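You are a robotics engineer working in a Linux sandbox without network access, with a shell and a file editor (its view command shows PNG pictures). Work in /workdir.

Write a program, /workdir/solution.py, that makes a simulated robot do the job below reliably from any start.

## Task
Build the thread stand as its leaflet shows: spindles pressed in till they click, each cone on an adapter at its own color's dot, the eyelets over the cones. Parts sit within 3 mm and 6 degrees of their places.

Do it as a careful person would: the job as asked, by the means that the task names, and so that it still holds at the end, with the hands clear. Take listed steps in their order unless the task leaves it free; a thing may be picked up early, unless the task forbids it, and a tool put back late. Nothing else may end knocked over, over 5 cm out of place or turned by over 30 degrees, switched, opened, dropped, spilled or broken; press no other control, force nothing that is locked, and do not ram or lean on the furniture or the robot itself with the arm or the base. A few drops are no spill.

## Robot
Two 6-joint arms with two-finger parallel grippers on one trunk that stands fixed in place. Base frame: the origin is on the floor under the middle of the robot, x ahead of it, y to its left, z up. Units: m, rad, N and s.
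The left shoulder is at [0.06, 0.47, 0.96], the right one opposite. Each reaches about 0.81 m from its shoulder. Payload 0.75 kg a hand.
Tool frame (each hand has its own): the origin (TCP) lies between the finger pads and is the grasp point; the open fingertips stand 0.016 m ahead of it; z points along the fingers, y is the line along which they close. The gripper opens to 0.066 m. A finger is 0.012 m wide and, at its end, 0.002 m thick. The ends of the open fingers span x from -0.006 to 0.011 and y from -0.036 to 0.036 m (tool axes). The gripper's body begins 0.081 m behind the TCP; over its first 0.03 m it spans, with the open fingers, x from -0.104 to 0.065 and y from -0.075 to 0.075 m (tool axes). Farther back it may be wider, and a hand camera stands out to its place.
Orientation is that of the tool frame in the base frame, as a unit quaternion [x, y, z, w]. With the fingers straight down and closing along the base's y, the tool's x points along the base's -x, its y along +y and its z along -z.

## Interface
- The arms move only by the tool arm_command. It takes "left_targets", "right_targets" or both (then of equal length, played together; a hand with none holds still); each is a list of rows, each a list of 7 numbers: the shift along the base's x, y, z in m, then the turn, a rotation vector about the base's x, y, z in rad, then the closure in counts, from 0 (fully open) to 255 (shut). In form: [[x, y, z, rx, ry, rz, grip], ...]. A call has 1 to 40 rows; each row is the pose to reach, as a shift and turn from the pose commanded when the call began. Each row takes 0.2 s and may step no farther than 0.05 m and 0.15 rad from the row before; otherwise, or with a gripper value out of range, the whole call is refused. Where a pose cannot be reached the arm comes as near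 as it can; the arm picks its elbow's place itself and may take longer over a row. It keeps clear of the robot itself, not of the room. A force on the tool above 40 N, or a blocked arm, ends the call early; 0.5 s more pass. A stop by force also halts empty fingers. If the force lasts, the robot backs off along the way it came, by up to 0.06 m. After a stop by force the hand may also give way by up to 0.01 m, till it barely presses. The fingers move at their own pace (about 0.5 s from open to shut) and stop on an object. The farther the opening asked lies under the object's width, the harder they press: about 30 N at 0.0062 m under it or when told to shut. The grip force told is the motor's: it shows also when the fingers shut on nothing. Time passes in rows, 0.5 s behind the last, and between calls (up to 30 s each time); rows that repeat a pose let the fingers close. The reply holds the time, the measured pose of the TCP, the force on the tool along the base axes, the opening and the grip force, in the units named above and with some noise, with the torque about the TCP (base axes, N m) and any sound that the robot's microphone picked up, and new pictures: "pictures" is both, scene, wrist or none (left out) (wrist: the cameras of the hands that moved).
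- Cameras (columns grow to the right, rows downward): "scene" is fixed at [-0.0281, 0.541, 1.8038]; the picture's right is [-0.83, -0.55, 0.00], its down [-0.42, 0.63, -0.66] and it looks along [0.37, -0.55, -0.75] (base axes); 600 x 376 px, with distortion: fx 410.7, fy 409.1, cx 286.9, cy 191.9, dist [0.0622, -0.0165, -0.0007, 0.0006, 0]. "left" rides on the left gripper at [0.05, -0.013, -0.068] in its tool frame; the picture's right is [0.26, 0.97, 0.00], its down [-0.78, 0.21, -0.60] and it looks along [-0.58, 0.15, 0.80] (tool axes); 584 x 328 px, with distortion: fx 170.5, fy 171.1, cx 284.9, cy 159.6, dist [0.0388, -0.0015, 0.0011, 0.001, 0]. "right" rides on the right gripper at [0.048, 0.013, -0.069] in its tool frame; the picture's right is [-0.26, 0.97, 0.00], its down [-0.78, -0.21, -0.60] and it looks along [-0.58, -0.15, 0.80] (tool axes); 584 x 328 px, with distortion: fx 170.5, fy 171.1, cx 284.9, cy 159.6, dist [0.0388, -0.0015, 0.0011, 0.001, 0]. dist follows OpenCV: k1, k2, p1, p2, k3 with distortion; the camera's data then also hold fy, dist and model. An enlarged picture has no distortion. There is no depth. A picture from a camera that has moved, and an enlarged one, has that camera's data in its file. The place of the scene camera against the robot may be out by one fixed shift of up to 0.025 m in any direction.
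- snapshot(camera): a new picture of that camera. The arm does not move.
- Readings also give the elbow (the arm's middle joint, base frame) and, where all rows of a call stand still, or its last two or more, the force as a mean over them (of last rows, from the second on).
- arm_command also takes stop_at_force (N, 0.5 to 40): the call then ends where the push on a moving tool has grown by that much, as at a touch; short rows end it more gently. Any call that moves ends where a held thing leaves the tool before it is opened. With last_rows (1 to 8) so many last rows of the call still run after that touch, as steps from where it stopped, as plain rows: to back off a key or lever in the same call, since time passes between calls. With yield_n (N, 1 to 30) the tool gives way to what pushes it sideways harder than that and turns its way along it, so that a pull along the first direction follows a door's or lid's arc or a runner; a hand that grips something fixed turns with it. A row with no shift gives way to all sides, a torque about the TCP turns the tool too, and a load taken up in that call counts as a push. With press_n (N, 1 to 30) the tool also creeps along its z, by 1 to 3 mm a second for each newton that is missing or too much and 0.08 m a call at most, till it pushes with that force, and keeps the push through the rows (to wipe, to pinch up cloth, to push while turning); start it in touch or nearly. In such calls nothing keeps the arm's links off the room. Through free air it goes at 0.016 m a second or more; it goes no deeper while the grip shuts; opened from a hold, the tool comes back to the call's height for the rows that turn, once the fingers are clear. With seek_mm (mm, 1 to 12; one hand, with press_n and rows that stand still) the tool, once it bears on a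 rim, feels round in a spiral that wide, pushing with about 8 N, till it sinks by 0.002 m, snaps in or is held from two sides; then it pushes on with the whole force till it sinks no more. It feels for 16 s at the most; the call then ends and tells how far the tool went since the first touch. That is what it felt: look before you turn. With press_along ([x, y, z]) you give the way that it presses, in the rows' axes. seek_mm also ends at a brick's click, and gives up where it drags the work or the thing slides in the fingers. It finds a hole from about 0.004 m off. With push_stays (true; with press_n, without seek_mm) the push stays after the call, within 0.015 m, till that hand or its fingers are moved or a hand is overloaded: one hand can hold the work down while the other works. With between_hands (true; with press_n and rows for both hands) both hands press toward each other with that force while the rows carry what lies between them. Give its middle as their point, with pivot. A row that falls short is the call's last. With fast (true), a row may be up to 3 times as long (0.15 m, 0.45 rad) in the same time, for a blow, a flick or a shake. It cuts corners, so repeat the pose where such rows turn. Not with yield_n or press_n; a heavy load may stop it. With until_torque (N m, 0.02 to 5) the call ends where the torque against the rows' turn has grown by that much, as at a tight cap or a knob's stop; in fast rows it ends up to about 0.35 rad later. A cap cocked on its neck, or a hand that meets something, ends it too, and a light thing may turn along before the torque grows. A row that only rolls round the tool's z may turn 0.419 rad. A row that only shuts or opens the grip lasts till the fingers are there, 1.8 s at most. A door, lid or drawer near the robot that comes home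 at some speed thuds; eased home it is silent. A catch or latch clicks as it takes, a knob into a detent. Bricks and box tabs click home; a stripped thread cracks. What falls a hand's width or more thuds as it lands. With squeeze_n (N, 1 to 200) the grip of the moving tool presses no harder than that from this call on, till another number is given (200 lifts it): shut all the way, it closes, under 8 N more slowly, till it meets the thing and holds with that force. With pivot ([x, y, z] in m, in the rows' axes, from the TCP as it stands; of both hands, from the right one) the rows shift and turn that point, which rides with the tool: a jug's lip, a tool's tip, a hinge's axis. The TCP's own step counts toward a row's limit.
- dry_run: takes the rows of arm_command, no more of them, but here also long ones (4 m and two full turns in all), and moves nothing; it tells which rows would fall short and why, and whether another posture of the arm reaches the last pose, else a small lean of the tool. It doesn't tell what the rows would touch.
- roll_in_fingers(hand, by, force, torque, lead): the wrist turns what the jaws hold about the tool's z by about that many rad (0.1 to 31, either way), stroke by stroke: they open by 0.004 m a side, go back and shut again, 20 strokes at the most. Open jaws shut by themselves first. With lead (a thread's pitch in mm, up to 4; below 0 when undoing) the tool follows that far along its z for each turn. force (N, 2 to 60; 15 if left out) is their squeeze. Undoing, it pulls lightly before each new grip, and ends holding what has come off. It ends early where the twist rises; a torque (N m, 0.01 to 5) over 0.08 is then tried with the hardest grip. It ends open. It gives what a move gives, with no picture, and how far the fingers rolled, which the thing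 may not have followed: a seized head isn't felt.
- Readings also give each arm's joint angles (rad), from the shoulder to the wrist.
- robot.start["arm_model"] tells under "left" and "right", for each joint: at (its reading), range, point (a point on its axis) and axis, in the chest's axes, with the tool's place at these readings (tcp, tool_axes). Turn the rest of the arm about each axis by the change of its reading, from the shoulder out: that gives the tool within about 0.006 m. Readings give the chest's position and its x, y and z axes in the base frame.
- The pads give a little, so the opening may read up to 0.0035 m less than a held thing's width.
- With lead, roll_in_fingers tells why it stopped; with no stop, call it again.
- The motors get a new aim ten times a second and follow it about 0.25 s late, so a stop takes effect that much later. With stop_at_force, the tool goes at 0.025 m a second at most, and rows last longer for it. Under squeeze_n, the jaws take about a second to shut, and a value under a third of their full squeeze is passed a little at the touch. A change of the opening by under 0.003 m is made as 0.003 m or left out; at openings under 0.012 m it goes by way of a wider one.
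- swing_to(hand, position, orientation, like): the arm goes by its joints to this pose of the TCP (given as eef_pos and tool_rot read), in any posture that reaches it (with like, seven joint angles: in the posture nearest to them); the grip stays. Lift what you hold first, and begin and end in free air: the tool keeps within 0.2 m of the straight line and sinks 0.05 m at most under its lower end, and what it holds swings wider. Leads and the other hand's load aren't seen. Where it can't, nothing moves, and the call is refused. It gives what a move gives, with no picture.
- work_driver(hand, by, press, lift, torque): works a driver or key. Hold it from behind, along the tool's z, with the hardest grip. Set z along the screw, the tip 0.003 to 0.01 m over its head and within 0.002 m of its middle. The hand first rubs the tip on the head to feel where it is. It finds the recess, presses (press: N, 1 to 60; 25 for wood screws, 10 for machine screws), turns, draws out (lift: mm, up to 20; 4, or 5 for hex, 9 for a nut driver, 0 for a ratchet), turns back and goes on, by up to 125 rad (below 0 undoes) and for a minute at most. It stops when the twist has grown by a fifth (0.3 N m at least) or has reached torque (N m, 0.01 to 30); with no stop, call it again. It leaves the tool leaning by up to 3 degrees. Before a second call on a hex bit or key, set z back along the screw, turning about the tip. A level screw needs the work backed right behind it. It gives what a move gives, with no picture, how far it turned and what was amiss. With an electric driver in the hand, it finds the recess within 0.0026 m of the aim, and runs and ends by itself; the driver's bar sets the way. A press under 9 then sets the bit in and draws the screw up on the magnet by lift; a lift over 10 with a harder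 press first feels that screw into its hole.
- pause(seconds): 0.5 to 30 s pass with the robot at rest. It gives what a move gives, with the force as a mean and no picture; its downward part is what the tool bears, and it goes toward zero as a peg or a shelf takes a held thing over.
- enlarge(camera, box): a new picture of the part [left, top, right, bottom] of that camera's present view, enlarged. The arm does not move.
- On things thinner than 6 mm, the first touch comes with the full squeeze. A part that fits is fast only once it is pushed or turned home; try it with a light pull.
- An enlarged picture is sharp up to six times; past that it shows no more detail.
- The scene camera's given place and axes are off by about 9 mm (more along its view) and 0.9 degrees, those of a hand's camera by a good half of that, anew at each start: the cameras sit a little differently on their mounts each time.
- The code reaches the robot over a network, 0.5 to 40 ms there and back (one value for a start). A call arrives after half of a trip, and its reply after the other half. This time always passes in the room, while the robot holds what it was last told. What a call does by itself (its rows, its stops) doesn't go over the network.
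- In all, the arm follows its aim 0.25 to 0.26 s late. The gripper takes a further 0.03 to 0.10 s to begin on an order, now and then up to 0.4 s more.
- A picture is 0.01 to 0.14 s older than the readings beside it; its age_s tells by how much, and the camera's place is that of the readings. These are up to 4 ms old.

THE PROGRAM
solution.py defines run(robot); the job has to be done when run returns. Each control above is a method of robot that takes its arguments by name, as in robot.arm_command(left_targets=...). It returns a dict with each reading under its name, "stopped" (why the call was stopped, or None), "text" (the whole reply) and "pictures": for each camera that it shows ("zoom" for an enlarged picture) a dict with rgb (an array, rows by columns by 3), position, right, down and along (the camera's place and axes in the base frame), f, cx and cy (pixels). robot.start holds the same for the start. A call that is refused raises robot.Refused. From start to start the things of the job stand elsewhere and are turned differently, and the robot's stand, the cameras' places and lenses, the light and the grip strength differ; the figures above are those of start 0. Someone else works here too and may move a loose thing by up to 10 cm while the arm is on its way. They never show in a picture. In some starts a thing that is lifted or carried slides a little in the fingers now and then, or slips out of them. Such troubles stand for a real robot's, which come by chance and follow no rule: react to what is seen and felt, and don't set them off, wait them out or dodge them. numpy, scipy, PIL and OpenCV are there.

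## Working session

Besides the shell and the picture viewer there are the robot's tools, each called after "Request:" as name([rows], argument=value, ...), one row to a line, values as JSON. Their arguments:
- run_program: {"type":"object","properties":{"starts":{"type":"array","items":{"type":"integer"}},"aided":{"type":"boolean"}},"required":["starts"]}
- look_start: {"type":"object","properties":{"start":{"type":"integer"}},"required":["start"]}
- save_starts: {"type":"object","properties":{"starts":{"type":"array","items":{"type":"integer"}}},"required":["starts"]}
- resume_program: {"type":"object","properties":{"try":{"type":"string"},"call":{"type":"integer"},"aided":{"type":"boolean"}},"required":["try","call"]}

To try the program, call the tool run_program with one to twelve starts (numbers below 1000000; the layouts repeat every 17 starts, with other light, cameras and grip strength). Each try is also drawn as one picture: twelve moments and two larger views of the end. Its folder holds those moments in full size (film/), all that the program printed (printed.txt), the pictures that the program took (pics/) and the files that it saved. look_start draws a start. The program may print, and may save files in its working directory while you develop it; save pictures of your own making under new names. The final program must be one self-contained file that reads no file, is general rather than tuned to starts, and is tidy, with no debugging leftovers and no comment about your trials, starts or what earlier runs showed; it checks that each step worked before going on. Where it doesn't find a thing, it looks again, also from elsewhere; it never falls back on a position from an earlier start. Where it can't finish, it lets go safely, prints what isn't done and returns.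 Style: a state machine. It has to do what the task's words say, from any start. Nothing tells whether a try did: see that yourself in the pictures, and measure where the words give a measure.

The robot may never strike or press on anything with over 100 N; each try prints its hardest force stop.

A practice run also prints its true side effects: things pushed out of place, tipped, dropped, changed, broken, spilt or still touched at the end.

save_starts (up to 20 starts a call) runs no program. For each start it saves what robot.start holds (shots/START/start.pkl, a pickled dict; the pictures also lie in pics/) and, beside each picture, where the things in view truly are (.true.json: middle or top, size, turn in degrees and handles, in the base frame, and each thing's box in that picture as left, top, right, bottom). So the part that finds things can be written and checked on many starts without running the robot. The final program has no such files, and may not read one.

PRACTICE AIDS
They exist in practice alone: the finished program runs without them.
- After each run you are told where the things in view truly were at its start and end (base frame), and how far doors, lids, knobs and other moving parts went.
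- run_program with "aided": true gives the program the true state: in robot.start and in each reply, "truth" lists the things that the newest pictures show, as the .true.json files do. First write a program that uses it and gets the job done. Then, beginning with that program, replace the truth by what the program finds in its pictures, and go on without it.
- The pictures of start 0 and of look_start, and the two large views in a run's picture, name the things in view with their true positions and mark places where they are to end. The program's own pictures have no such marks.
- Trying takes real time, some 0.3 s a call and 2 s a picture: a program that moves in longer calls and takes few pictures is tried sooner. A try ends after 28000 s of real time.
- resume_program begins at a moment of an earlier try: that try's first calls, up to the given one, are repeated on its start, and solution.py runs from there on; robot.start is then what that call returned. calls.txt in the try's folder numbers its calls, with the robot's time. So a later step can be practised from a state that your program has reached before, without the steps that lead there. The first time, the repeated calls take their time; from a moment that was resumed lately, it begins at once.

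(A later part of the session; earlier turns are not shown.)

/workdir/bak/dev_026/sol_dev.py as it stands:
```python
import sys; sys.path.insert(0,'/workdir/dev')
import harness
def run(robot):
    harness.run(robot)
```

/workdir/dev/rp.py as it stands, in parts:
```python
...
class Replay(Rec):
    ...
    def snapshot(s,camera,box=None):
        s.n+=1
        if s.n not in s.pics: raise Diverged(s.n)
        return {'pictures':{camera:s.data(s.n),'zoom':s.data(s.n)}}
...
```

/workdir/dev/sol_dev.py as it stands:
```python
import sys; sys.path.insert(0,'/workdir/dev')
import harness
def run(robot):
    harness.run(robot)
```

```bash
cd /workdir/dev && cat > ../solution.py <<'E'
def run(robot):
    r=robot.snapshot(camera="right"); print(sorted(r.keys())); print(r["text"][:700])
    r=robot.enlarge(camera="right",box=[100,50,300,200]); print(sorted(r.keys())); print(r["text"][:700]); print(sorted(r["pictures"]["zoom"]))
    r=robot.pause(seconds=0.5); print(sorted(r.keys()))
E
python lg.py 030_start171 40 125 | cut -c1-900; python lg.py 030_start184 28 60 | cut -c1-600; python lg.py 030_start177 | cut -c1-420
```

```text
/workdir/runs/030_start171  | 51 LINE_ s25.1/3.5 25.7/3.2 17.3/0.8 15.4/0.4 14.1/1.2 9.3/0.3 4.5/0.6 | 66 PRESS P10:1.4 2.0/0.2 P15:0.9 1.8/0.5 P20:1.0 1.1/0.4 P24:1.5 1.7/0.5 <76 stopped in row 4 (right hand): the held thing left the tool; the comma> P28:41.3 | 79 CHECK 1.7/0.3 s1.6/0.4 1.6/0.4 s1.6/0.4 !! check_seat: the spindle is not home
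85 RECOV | 85 PRESS R:h53 w11/25 l30 c1.4 t0 P10:0.2 1.3/0.2 P15:0.6 1.3/0.3 P20:0.9 1.2/0.5 <101 heard: snap> P24:1.6* | 104 CHECK 0.4/0.1
105 PICK spindle L:h2 w4/18 l90 c2.6 t102 | 117 HAND_ R:h31 w11/25 l15 c0.6 t17
/workdir/runs/030_start184 
29 PICK spindle R:h24 w11/25 l45 c0.8 t0 | 40 LINE_ !! line_up: there is no free way for the right hand
40 RECOV xsthim | 49 LINE_ s22.5/0.5 21.8/0.9 14.2/6.4 15.1/3.9 15.6/1.9 14.8/2.7 14.4/1.7 14.3/3.0 11.2/3.7 14.9/3.7 15.3/3.1 14.7/4.0 14.5/1.7 15.2/2.2 14.9/2.7 11.7/3.2 13.5/2.2 16.7/2.8 15.9/2.7 14.4/1.3 15.0/2.3 13.2/2.0 11.2/3.3 15.7/4.3 15.3/2.4 13.6/3.3 14.9/4.2 15.5/3.7 16.0/2.3 11.6/3.0 12.4/2.0 15.1/1.6 15.2/3.3 15.8/1.2 15.5/2.3 14.1/1.1 11.2/2.1 14.1/2.7 15.5/3.5 14.1/1.6 15.0/3.1 14.9/2.3 14.6/3.8 11.8/3.7 13.7/1.8 16.8/4.3 15.6/3.8 15.8/4.3 15.0/4.7 14.6/2.6 11.1/3.8 13.3/1.8 15.3/2.3 15.7/2.4 14.6/3.5 15.4/1.5 13.8/0.6 11.1/1.9 !! line_up: the spindle does not go on
/workdir/runs/030_start177  | 0 CALIB
6 SURVE
27 PICK spindle L:h2 w4/18 l90 c2.3 t102 | 36 HAND_ R:h40 w11/25 l30 c1.0 t62 | 50 LINE_ s24.8/3.2 24.9/3.3 16.9/2.3 15.0/0.8 14.2/0.8 14.2/1.4 13.8/1.4 15.0/1.5 10.2/0.7 6.4/0.2 | 71 PRESS P10:0.9 1.2/0.5 P15:0.6 1.0/0.5 <77 heard: snap> P20:2.1* | 80 CHECK 0.3/0.0
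81 PICK spindle L:h19 w11/25 l60 c1.7 t0 | 91 HAND_ R:h54 w11/25 l45 c1.9 t21 | 105 LINE_ xsspin s26.7/5.6 26.7/5.6 14.5/0.8 14.1/2.0 14.9/0.5 12.1/0.9 9.8/0.6 3.2/0.4 | 122 PRESS P10:0.7 1.2/0.2 P15:0.8 1.1/0.2 <128 heard: snap> P20:1.6* | 131 CHECK 0.3/0.0
132 PICK spindle L:h2 w4/18 l90 c3.1 t102 | 143 HAND_ R:h31 w11/25 l15 c0.5 t60 | 156 LINE_ s18.9/2.3 19.0/2.4 14.0/1.2 14.7/0.8 14.6/1.3 13.0/1.2 16.2/1.4 13.3/2.7 11.1/2.8 15.5/0.5 13.5/0.2 9.6/0.2 6.3/0.3 | 183 PRESS P10:0.5 1.1/0.2 P15:0.0 1.1/0.1 P20:0.3 1.0/0.2 <191 heard: snap> P24:6.5* | 194 CHECK 0.2/0.1
195 PICK spindle L:h2 w4/14 l90 c5.7 t104 | 207 HAND_ R:h23 w11/25 l15 c0.4 t55 | 222 LINE_ s27.7/2.9 27.8/2.9 16.7/1.1 14.4/0.7 14.1/0.8 13.9/1.0 13.9/0.6 9.9/0.2 6.5/0.6 | 241 PRESS P10:1.0 1.2/0.5 P15:0.2 1.2/0.3 <247 heard: snap> P20:1.1* | 250 CHECK 0.4/0.1
251 PICK adapter R:h19 w22/36 l30 c1.3 t0 xrrack | 261 LINE_ s76.2/2.0 76.5/2.2 63.8/2.3 64.5/1.3 62.4/1.5 64.3/1.6 64.1/0.9 61.7/1.2 54.4/0.5 | 280 PRESS P4:2.6 -0.1/0.5 | 286 CHECK 0.0/0.3
287 PICK adapter R:h19 w22/36 l15 c1.2 t0 | 297 LINE_ s73.7/1.6 73.7/1.5 66.0/2.5 64.1/1.5 63.4/2.5 63.5/0.8 58.9/0.8 56.1/1.1 | 314 PRESS P4:0.2 12.1/1.4 P8:15.1 -0.2/0.2 | 322 CHECK -0.1/0.3
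323 PICK adapter R:h19 w22/36 l15 c1.2 t0 | 332 LINE_ s76.2/1.4 76.3/1.3 63.1/1.6 61.8/1.4 61.5/2.3 65.4/2.0 64.8/1.3 62.2/0.5 58.0/0.7 54.2/0.5 | 353 PRESS P4:1.4 0.2/0.4 | 359 CHECK -0.2/0.4
360 PICK adapter R:h19 w22/36 l0 c1.1 t0 | 369 LINE_ s74.4/1.0 74.4/1.1 63.2/1.8 63.0/1.8 62.8/1.3 65.3/1.4 62.2/0.7 60.0/1.3 56.2/1.2 | 388 PRESS P4:2.4 0.3/0.2 | 394 CHECK 0.1/0.2 s0.1/0.2 0.1/0.2
398 PICK red cone R:h55 w34/48 l30 c0.4 t0 | 409 LINE_ xsred  s71.0/3.1 71.1/3.1 64.5/0.9 63.8/0.3 61.9/0.2 55.8/0.4 | 422 PRESS P4:1.9 -0.1/1.3 | 428 CHECK 0.3/0.1 s0.0/0.7 -0.1/0.8
432 PICK yellow cone R:h55 w34/48 l30 c0.4 t0 | 442 LINE_ xsyell s77.5/1.1 77.6/1.1 61.6/0.8 63.8/1.2 62.2/1.4 64.2/1.2 63.5/1.0 59.8/1.0 56.0/1.1 | 461 PRESS P4:0.3 -0.0/1.0 | 467 CHECK 0.5/0.4
468 PICK green cone R:h55 w34/48 l15 c0.5 t0 | 477 LINE_ s76.0/2.9 76.1/2.8 63.0/3.0 63.5/1.1 63.2/0.9 63.2/1.7 62.8/1.1 62.6/1.3 59.5/1.4 56.0/1.5 | 498 PRESS P4:1.4 0.2/0.6 | 504 CHECK 0.7/0.8
505 PICK blue cone R:h55 w34/48 l15 c0.5 t0 | 514 LINE_ s75.0/3.0 75.0/3.0 64.0/1.6 63.8/1.8 63.6/1.0 61.8/0.6 58.6/0.9 55.4/0.8 | 531 PRESS P4:0.1 0.1/1.6 | 537 CHECK 0.5/0.9
538 PICK mast R:h99 w8/22 l-45 c1.5 t0 | 547 LINE_ s45.6/1.7 47.1/2.5 35.6/2.8 36.9/2.2 33.8/3.2 36.9/1.1 33.9/2.8 34.3/3.4 32.1/3.6 35.8/1.5 34.6/3.0 37.7/4.1 33.2/1.5 37.1/1.1 32.6/1.2 30.1/1.0 26.4/0.7 | 583 PRESS P6:0.2 -0.7/0.7 | 589 CHECK -1.1/0.2
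590 PICK bar R:h19 w32/42 l30 c3.5 t0 | 599 LINE_ s27.8/7.3 28.5/6.3 24.3/2.5 23.3/0.1 18.6/0.9 16.2/0.7 9.6/0.7 | 614 PRESS P5:-0.0 0.6/1.2 | 620 CHECK -0.1/0.2 | 621 FINIS
```

Request:
run_program(starts=[170], aided=true)

```text
start 170: the program ran to its end; ended at 1 s after 3 calls; force stops 0; side effects: none; picture: runs/031_start170/film.png
truly, at the start (base frame, m): thread stand base middle [0.54, -0.229, 0.928], turned -80.0 degrees; cone adapter middle [0.544, -0.033, 0.922], turned -39.0 degrees; red thread cone middle [0.484, -0.613, 0.95], turned 161.0 degrees; cone adapter middle [0.424, -0.166, 0.922], turned 99.0 degrees; yellow thread cone middle [0.495, -0.42, 0.95], turned -93.0 degrees; cone adapter middle [0.429, -0.25, 0.922], turned 44.0 degrees; green thread cone middle [0.424, -0.451, 0.95], turned 1.0 degrees; cone adapter middle [0.395, -0.323, 0.922], turned -99.0 degrees; blue thread cone middle [0.491, -0.503, 0.95], turned -83.0 degrees; flat mast middle [0.414, -0.01, 0.994], turned -104.0 degrees; thread guide bar middle [0.594, -0.57, 0.917], turned -92.0 degrees; cone spindle middle [0.481, 0.269, 0.922], turned 104.0 degrees; cone spindle middle [0.511, 0.154, 0.922], turned -130.0 degrees; cone spindle middle [0.441, 0.099, 0.963], turned -104.0 degrees; cone spindle middle [0.427, 0.042, 0.963], turned -104.0 degrees; spindle rack middle [0.442, 0.104, 0.923], turned -104.0 degrees
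truly, at the end (base frame, m): thread stand base middle [0.54, -0.229, 0.928], turned -80.0 degrees; cone adapter middle [0.544, -0.033, 0.922], turned -39.0 degrees; red thread cone middle [0.484, -0.613, 0.95], turned 161.0 degrees; cone adapter middle [0.424, -0.166, 0.922], turned 99.0 degrees; yellow thread cone middle [0.495, -0.42, 0.95], turned -93.0 degrees; cone adapter middle [0.429, -0.25, 0.922], turned 44.0 degrees; green thread cone middle [0.424, -0.451, 0.95], turned 1.0 degrees; cone adapter middle [0.395, -0.323, 0.922], turned -99.0 degrees; blue thread cone middle [0.491, -0.503, 0.95], turned -83.0 degrees; flat mast middle [0.414, -0.01, 0.994], turned -104.0 degrees; thread guide bar middle [0.594, -0.57, 0.917], turned -92.0 degrees; cone spindle middle [0.481, 0.269, 0.922], turned 104.0 degrees; cone spindle middle [0.511, 0.154, 0.922], turned -130.0 degrees; cone spindle middle [0.441, 0.099, 0.963], turned -104.0 degrees; cone spindle middle [0.427, 0.042, 0.963], turned -104.0 degrees; spindle rack middle [0.442, 0.104, 0.923], turned -104.0 degrees
['pictures', 'stopped', 'taken', 'text', 'truth']
taken
['2.21 times; it has an f, cx and cy of its own', 'pictures', 'stopped', 'text', 'truth']
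2.21 times; it has an f, cx and cy of its own
['age_s', 'along', 'cx', 'cy', 'down', 'f', 'position', 'rgb', 'right']
['chest axes', 'chest position', 'left_eef_pos', 'left_elbow', 'left_force', 'left_ft_torque', 'left_grip_width', 'left_gripper_force', 'left_joint angles', 'left_mean force', 'left_tool_rot', 'pictures', 'right_eef_pos', 'right_elbow', 'right_force', 'right_ft_torque', 'right_grip_width', 'right_gripper_force', 'right_joint angles', 'right_mean force', 'right_tool_rot', 'stopped', 't', 'text', 'truth']
```

```bash
cd /workdir/dev && cp sol_dev.py ../solution.py; python lg.py 030_start182 742 1000 | sed -E 's/( s?[0-9.-]+\/[0-9.]+){6,}/ ../g' | cut -c1-600; for r in 174 176 179 184 171; do python lg.py 030_start$r | sed -E 's/( s?[0-9.-]+\/[0-9.]+){4,}/ ../g' | grep -E " x[a-z]|!!|<[0-9]+ stop|SET_D" | cut -c1-330; done
```

```text
/workdir/runs/030_start182 
742 RECOV xsthim | 750 SET_D
756 PICK mast R:h124 w24/34 l-75 c4.2 t87 | 765 LINE_ .. !! line_up: the mast does not go on
883 RECOV | 891 SET_D
897 PICK mast R:h80 w24/34 l90 c6.0 t89 | 906 SET_D
912 PICK mast R:h80 w24/34 l90 c6.0 t91 | 921 SET_D
927 PICK mast R:h80 w24/34 l90 c6.0 t90 | 936 SET_D
942 PICK mast R:h80 w24/34 l90 c6.0 t90 | 951 SET_D | 957 FINIS
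7 SURVE xrgree xryell xrred  xradap
31 PICK spindle L:h2 w4/18 l90 c2.3 t103 xlspin xladap | 41 HAND_ R:h40 w11/25 l30 c1.0 t43 | 55 LINE_ .. | 72 PRESS P10:0.5 1.3/0.3 P15:0.7 1.3/0.2 <78 heard: snap> P20:3.4* | 81 CHECK 0.5/0.1
189 PICK spindle L:h19 w11/25 l60 c1.7 t0 xlrack xlspin | 200 HAND_ R:h54 w11/25 l45 c1.9 t30 | 214 LINE_ .. | 243 PRESS P10:0.2 1.1/0.3 <247 heard: snap> P15:2.0* | 250 CHECK 0.3/0.1
251 PICK adapter R:h19 w22/36 l30 c1.3 t0 | 260 LINE_ xsspin .. | 281 PRESS P4:4.0 -1.3/0.7 | 287 CHECK -0.1/0.4
403 PICK red cone R:h55 w34/48 l30 c0.4 t0 | 413 LINE_ xsspin .. | 442 PRESS P4:0.1 0.2/1.3 | 448 CHECK 0.8/0.3
591 PICK bar R:h19 w32/42 l30 c3.5 t0 | 601 SET_D
6 SURVE xlspin xlspin xlspin xlthim
27 PICK spindle R:h19 w11/19 l-45 c2.0 t71 | 36 LINE_ .. !! line_up: the spindle does not go on
167 RECOV | 176 LINE_ .. !! line_up: the spindle does not go on
293 RECOV | 301 SET_D
449 PICK spindle L:h2 w4/18 l90 c2.6 t102 xlspin | 460 HAND_ R:h31 w11/25 l15 c0.5 t65 | 474 LINE_ .. | 491 PRESS P10:0.3 1.4/0.4 P15:-0.0 1.4/0.2 <497 heard: snap> P20:1.0* | 500 CHECK 0.5/0.1
6 SURVE xlspin xlspin xlspin xlspin
498 PICK red cone R:h56 w34/48 l45 c0.4 t0 xrbase xrspin xrspin xrbase | 508 LINE_ .. | 543 PRESS P4:0.8 -0.4/2.1 | 549 CHECK 0.4/0.0 s-0.7/0.3
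695 PICK mast R:h99 w24/38 l-45 c1.2 t0 | 706 LINE_ .. !! line_up: the mast does not go on
823 RECOV xsthim | 832 LINE_ .. xrmast .. !! line_up: the mast does not go on
949 RECOV xsthim | 957 SET_D xrbar xrmast xrrack
964 PICK mast R:h124 w24/34 l-75 c4.2 t86 | 973 LINE_ .. !! line_up: the mast does not go on
1090 RECOV xsthim xsthim | 1098 SET_D
1178 PICK bar R:h18 w32/42 l45 c4.1 t0 | 1189 LINE_ .. | 1210 PRESS P5:0.0 0.5/1.7 | 1216 CHECK xrbase 4.0/0.2 s3.2/0.4 xrbar 0.9/0.5 | 1220 FINIS
6 SURVE xlspin xlrack
29 PICK spindle R:h24 w11/25 l45 c0.8 t0 | 40 LINE_ !! line_up: there is no free way for the right hand
40 RECOV xsthim | 49 LINE_ .. !! line_up: the spindle does not go on
166 RECOV | 174 SET_D
180 PICK spindle R:h24 w11/25 l45 c0.8 t0 | 189 LINE_ .. xrspin 11.3/6.3 9.0/0.1 7.0/0.3 | 230 PRESS P10:0.7 0.9/0.3 <234 heard: snap> P15:1.9* | 237 CHECK 0.4/0.1
27 PICK spindle L:h16 w11/25 l-75 c0.8 t37 | 37 HAND_ R:h50 w11/25 l30 c1.4 t60 | 51 LINE_ .. | 66 PRESS P10:1.4 2.0/0.2 P15:0.9 1.8/0.5 P20:1.0 1.1/0.4 P24:1.5 1.7/0.5 <76 stopped in row 4 (right hand): the held thing left the tool; the comma> P28:41.3 | 79 CHECK .. !! check_seat: the spindle is not home
373 PICK adapter L:h20 w22/36 l-45 c1.4 t0 | 384 HAND_ | 384 SET_D
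```

```bash
cd /workdir/dev; wc -l *.py; cat geo.py kin.py
```

```text
   178 arm.py
    17 b1.py
   138 belief.py
   295 bench.py
    55 c1.py
    19 c2.py
     9 c3.py
    23 c4.py
     8 c5.py
    13 c6.py
     9 c7.py
     9 c8.py
    18 dbg.py
     4 ed.py
    12 f1.py
    16 f2.py
     4 f3.py
    22 f4.py
     8 f5.py
    31 g1.py
    25 g2.py
    11 g3.py
    30 g4.py
    15 g5.py
    24 g6.py
    23 g7.py
     4 g8.py
    79 geo.py
    93 harness.py
   477 job.py
    45 k1.py
    22 k2.py
    33 k3.py
    63 kin.py
    60 kin_old.py
   115 kinds.py
    23 lg.py
    32 m1.py
    51 m2.py
    61 m3.py
    31 m4.py
    51 meas.py
     9 ov.py
     7 p1.py
    49 paper.py
   369 plan.py
    55 rp.py
    59 s1.py
    35 s2.py
    44 s3.py
   257 shapes.py
     4 sol_dev.py
    13 t1.py
    11 t2.py
    12 top.py
    17 v1.py
    17 v2.py
   320 vis.py
   168 vis_old.py
    19 x1.py
    38 xl.py
  3759 total
import numpy as np
import cv2
from scipy.spatial.transform import Rotation

# ---------------------------------------------------------------- geometry

MM = 0.001
DEG = np.pi / 180
EX, EY, EZ = np.eye(3)


def unit(v):
    v = np.asarray(v, float)
    return v / np.maximum(np.linalg.norm(v, axis=-1, keepdims=True), 1e-12)


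def rot(vector):
    return cv2.Rodrigues(np.asarray(vector, float))[0]


def rotvec(R):
    return Rotation.from_matrix(R).as_rotvec()


def pose(R=None, p=(0, 0, 0)):
    T = np.eye(4)
    if R is not None:
        T[:3, :3] = R
    T[:3, 3] = p
    return T


def shift(x=0.0, y=0.0, z=0.0):
    return pose(None, (x, y, z))


def inv(T):
    return pose(T[:3, :3].T, -T[:3, :3].T @ T[:3, 3])


def apply(T, points):
    return np.asarray(points, float) @ T[:3, :3].T + T[:3, 3]


def moved(T, d):
    """T shifted by d[:3] and turned about its own origin by d[3:], both in the outer axes."""
    return pose(rot(d[3:]) @ T[:3, :3], T[:3, 3] + d[:3])


def gap(T, S):
    """The d for which moved(S, d) is T."""
    return np.r_[T[:3, 3] - S[:3, 3], rotvec(T[:3, :3] @ S[:3, :3].T)]


def flat(x, y, z, yaw=0.0):
    return pose(rot(EZ * yaw), (x, y, z))


def yaw_of(T):
    return np.arctan2(T[1, 0], T[0, 0])


def along(axis, p=(0, 0, 0)):
    """A pose at p whose z is the given axis."""
    z = unit(axis)
    x = unit(np.cross(EY if abs(z[1]) < 0.9 else EX, z))
    return pose(np.c_[x, np.cross(z, x), z], p)


def box_corners(low, high):
    return np.array([(x, y, z) for x in (low[0], high[0]) for y in (low[1], high[1]) for z in (low[2], high[2])])


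def angle(a, b):
    return np.arccos(np.clip(unit(a) @ unit(b), -1, 1))


def wrap(a):
    return (a + np.pi) % (2 * np.pi) - np.pi
from geo import *

# ---------------------------------------------------------------- kinematics

UPPER_ARM = np.array([0.0596, 0.0, 0.3])
FOREARM = 0.3
HAND = 0.1997
SHOULDER = {"left": np.array([0.06, 0.47, 0.96]), "right": np.array([0.06, -0.47, 0.96])}
# The joints' ranges, drawn in to keep off a straight elbow and a straight wrist.
JOINT_LOW = np.array([-1.9, -1.3, 0.55, -2.9, 0.22, -2.9])
JOINT_HIGH = np.array([1.9, 1.12, 2.6, 2.9, 2.12, 2.9])


def turn(i, j, a):
    """Rotations by the angles a that take axis i toward axis j."""
    R = np.tile(np.eye(3), np.shape(a) + (1, 1))
    R[..., i, i] = R[..., j, j] = np.cos(a)
    R[..., j, i], R[..., i, j] = np.sin(a), -np.sin(a)
    return R


def chain(side, q):
    """A point on each joint's axis, the axes and the tool's pose at the joint angles q."""
    shoulder = SHOULDER[side]
    waist = turn(0, 1, q[0])
    upper = waist @ turn(2, 0, q[1])
    fore = upper @ turn(2, 0, q[2])
    fork = fore @ turn(0, 1, q[3])
    tool = fork @ turn(2, 0, q[4]) @ turn(0, 1, q[5])
    elbow = shoulder + upper @ UPPER_ARM
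    wrist = elbow + fore[:, 2] * FOREARM
    return (np.array([shoulder, shoulder, elbow, wrist, wrist, wrist]),
            np.array([EZ, waist[:, 1], waist[:, 1], fore[:, 2], fork[:, 1], tool[:, 2]]),
            pose(tool, wrist + tool[:, 2] * HAND))


def tool_at(side, q):
    return chain(side, q)[2]


def jacobian(side, q, point):
    points, axes, _ = chain(side, q)
    return np.c_[np.cross(axes, point - points), axes].T


def joints_for(side, T):
    """Elbow-up joint angles for one tool pose or an array of them; `strain` tells whether they will do."""
    x, y, z = np.moveaxis(T[..., :3, 3] - T[..., :3, 2] * HAND - SHOULDER[side], -1, 0)
    out, upper = np.hypot(x, y), np.linalg.norm(UPPER_ARM)
    crook = np.arctan2(UPPER_ARM[0], UPPER_ARM[2])
    bend = np.arccos(np.clip((out ** 2 + z ** 2 - upper ** 2 - FOREARM ** 2) / (2 * upper * FOREARM), -1, 1))
    lift = np.arctan2(out, z) - np.arctan2(FOREARM * np.sin(bend), upper + FOREARM * np.cos(bend))
    waist = np.arctan2(y, x)
    W = turn(2, 0, -lift - bend) @ turn(0, 1, -waist) @ T[..., :3, :3]
    return np.stack([waist, lift - crook, bend + crook, np.arctan2(W[..., 1, 2], W[..., 0, 2]),
                     np.arccos(np.clip(W[..., 2, 2], -1, 1)), np.arctan2(W[..., 2, 1], -W[..., 2, 0])], -1)


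def strain(q):
    """How awkward a posture is: near zero when easy, above one near a limit, infinite beyond it."""
    room = np.minimum(q - JOINT_LOW, JOINT_HIGH - q)
    cost = (1.5 * np.maximum(1 - room / 0.35, 0) ** 2).sum(-1) + 0.1 * q[..., 3] ** 2 + 0.05 * q[..., 5] ** 2
    return np.where((room > 0).all(-1), cost, np.inf)
```

```bash
cd /workdir/dev; cat arm.py
```

```text
from belief import *

# ---------------------------------------------------------------- arms

STIFFNESS = np.array([110, 250, 235, 50, 80, 12])
# How far each joint gives to gravity for each metre that upper arm, forearm and hand reach out from it.
DROOP = np.array([(0, 52, 0, 0, 0, 0), (0, 37, 29, 0, 0, 0), (0, 11, 17, 43, 27, 0)]) * 1e-3
# How far each joint trails its aim when it bears no load.
FRICTION = np.array([5.2, 1.7, 2.6, 2.4, 0.8, 3.9]) * 1e-3
OFFSET_DOUBT = np.array([1.3, 1.1, 1.6, 2.8, 2.2, 3.3]) * DEG
OFFSET_DRIFT = np.array([0.15, 0.2, 0.25, 0.5, 0.5, 0.5]) * DEG
AIM_DOUBT = 0.004
# How far each joint is drawn back before a stroke, so that it has got going when it arrives.
RUN_UP = np.array([8, 10, 12, 15, 15, 15]) * 1e-3
JOINT_SIGNS = {"left": np.array([-1, 1, 1, -1, 1, -1]), "right": np.ones(6)}
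COUNTS_PER_M, SHUT, EMPTY = 3876, 255, 0.4 * MM


class Arm(Frame):
    """The true tool frame of one arm: its joint readings, corrected by learnt offsets."""

    def __init__(self, belief, robot, side):
        self.robot, self.side, self.offset = robot, side, np.zeros(6)
        self.read(robot.start)
        reach = jacobian(side, self.joints, self.reading[:3, 3])[:3] / (9 * MM)
        super().__init__(belief, np.eye(4), np.linalg.inv(np.diag(OFFSET_DOUBT ** -2) + reach.T @ reach))
        self.stickiness, self.servo_doubt = np.ones(6), np.tile(np.diag([AIM_DOUBT, 0.3]) ** 2, (6, 1, 1))
        self.aim, self.trim = self.aim_for(self.posture), np.zeros(6)
        self.closure, self.load, self.grip, self.clicked = 0, None, None, False
        self.camera = Camera(belief, robot, side, self)

    def read(self, reply):
        """The joint angles are told more coarsely than the tool's position, so they only give its turn."""
        turned = tool_at(self.side, np.delete(reply[self.side + "_joint angles"], 2) * JOINT_SIGNS[self.side])
        self.reading = pose(turned[:3, :3], reply[self.side + "_eef_pos"])
        self.joints, self.width = joints_for(self.side, self.reading), reply[self.side + "_grip_width"]

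    def nudge(self, d):
        self.offset = self.offset + d

    @property
    def posture(self):
        return self.joints + self.offset

    @property
    def pose(self):
        return tool_at(self.side, self.posture)

    def slope(self, point):
        J = np.zeros((6, len(self.belief.cov)))
        J[:, self.index] = jacobian(self.side, self.posture, point)
        return J

    def body(self, q=None):
        """The (shape, pose) pairs of hand and arm, as they are or at a posture."""
        points, _, tool = chain(self.side, self.posture if q is None else q)
        links = [(LINK, along(points[k + 1] - points[k], points[k])) for k in (1, 2)]
        return [(fingers(self.width), tool), (PALM[self.side], tool)] + links

    def slip_doubt(self):
        """Covariance of how the load may slide and swing between the pads in one carry."""
        return spread((2 * MM, 0.6 * MM, 2 * MM), (1.5 * DEG, 4 * DEG, 1.5 * DEG), pivot=-self.load.local[:3, 3])

    def aim_for(self, q, heading=0):
        """What to ask of the soft joints so that they come to the true posture q, turning the way of `heading`."""
        points, axes, tool = chain(self.side, q)
        links = np.diff(np.r_[points[1:4], [tool[:3, 3]]], axis=0)
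        droop = (DROOP * (np.cross(links, EZ) @ axes.T)).sum(0)
        return q - self.offset + droop + heading * self.stickiness * (FRICTION + np.abs(droop) / 2)

    def learn_servo(self, q, heading):
        """Correct each joint's aim and friction by how far it stopped short of q."""
        trail = (self.aim_for(q, heading) - self.aim_for(q)) / self.stickiness
        H = np.c_[np.abs(heading), trail]
        link = np.einsum("jab,jb->ja", self.servo_doubt, H)
        gain = link / ((link * H).sum(1, keepdims=True) + 0.0012 ** 2)
        self.servo_doubt -= gain[:, :, None] * link[:, None, :]
        shortfall = (q - self.posture).clip(-0.015, 0.015)
        self.aim = self.aim - gain[:, 0] * shortfall
        self.stickiness = (self.stickiness + gain[:, 1] * shortfall).clip(0.4, 2.5)

    def command(self, aims):
        """Play the aims with the present closure; tells whether they ran to their end."""
        before, start = self.joints, tool_at(self.side, self.aim)
        rows = [[*map(float, gap(tool_at(self.side, q), start)), self.closure] for q in aims]
        reply = self.robot.arm_command(**{self.side + "_targets": rows}, pictures="none")
        self.aim = aims[-1]
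        self.read(reply)
        self.clicked |= any(line.startswith("heard") and ("snap" in line or "click" in line)
                            for line in reply["text"].splitlines())
        travelled = np.abs(self.joints - before).sum() + 0.02
        self.loosen(np.diag(OFFSET_DRIFT ** 2) * travelled / 2)
        self.servo_doubt += np.diag([0.003, 0.05]) ** 2 * min(travelled, 1)
        if self.load:
            self.load.loosen(self.slip_doubt() * min(travelled, 1))
        if reply["stopped"]:
            self.aim = self.aim_for(self.posture)
            self.servo_doubt[:, 0, 0] += AIM_DOUBT ** 2
        return not reply["stopped"]

    def send(self, aims):
        aims = spaced(self.side, [self.aim, *aims], 0.045, 0.14)
        return all(self.command(aims[k:k + 40]) for k in range(0, len(aims), 40))

    def leading(self, postures):
        """The aims that take the joints through closely spaced postures, and the way each joint last turns."""
        aims, last, heading = [], self.posture, np.zeros(6)
        for q in postures:
            moves = np.abs(q - last) > 0.001
            heading, last = np.where(moves, np.sign(q - last), heading), np.where(moves, q, last)
            aims.append(self.aim_for(q, heading))
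        return aims, heading

    def follow(self, postures, free=True):
        """Go through the postures and rest at the last; `free` says that nothing is touched there."""
        aims, heading = self.leading(postures)
        arrived = self.send(aims + 2 * aims[-1:] + [self.aim_for(postures[-1])])
        if free and arrived:
            self.learn_servo(postures[-1], heading)
        return arrived

    def glide(self, T, step=0.012, free=True):
        """Take the true tool to T in a straight line."""
        return self.follow(line_of_postures(self.side, self.pose, T, step), free)

    def travel(self, way):
        self.trim = np.zeros(6)
        return self.follow(spaced(self.side, way, 0.03, 0.1))

    def come_down(self, T):
        """Come straight down to T. Such strokes repeat closely, so each one trims the aim of the next."""
        postures = line_of_postures(self.side, shift(z=0.009) @ T, T, 0.002)
        top, end = postures[0], postures[-1]
        heading = np.where(end - top < -0.0004, -1, 1)
        drawn = [self.aim_for(top, -heading)] + 2 * [self.aim_for(top - heading * RUN_UP, -heading)]
        stroke = [self.aim_for(q, heading) for q in (top, *postures, end, end)]
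        arrived = self.send(np.array(drawn + stroke) + self.trim)
        self.trim = self.trim + 0.8 * (end - self.posture).clip(-0.02, 0.02)
        return arrived

    def sink(self, depth):
        """Carry the last stroke on, with no joint turning back."""
        step = joints_for(self.side, shift(z=-depth) @ self.pose) - self.posture
        return self.send(self.aim + np.outer((1 / 3, 2 / 3, 1, 1), step))

    def push(self, q, point, force):
        """Aim so far past the posture q that a point of the hand bears on what it touches with just this force."""
        J = jacobian(self.side, q, point)
        heading = np.sign(np.linalg.solve(J, np.r_[force, 0, 0, 0]))
        return self.send(np.linspace(self.aim, self.aim_for(q, heading) + force @ J[:3] / STIFFNESS, 4)[[1, 2, 3, 3]])

    def relax(self):
        """Stop bearing on anything."""
        return self.send([self.aim_for(self.posture)])

    def open_to(self, width):
        self.closure = int(np.clip((OPEN - width) * COUNTS_PER_M, 0, SHUT))
        self.command(2 * [self.aim])


def spaced(side, postures, shift_step, turn_step):
    """The postures after the first, with as many between them as keep the tool's steps within bounds."""
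    out = []
    for a, b in zip(postures, postures[1:]):
        for n in range(1, 200):
            qs = np.linspace(a, b, n + 1)
            tools = [tool_at(side, q) for q in qs]
            steps = np.array([gap(T, S) for T, S in zip(tools[1:], tools)]).reshape(-1, 2, 3)
            if (np.linalg.norm(steps, axis=2) < (shift_step, turn_step)).all():
                break
        out += list(qs[1:])
    return out


def line_of_postures(side, start, end, step):
    d = gap(end, start)
    n = int(max(np.linalg.norm(d[:3]), np.linalg.norm(d[3:]) * 0.2) / step) + 1
    return joints_for(side, np.array([moved(start, d * k / n) for k in range(1, n + 1)]))
```

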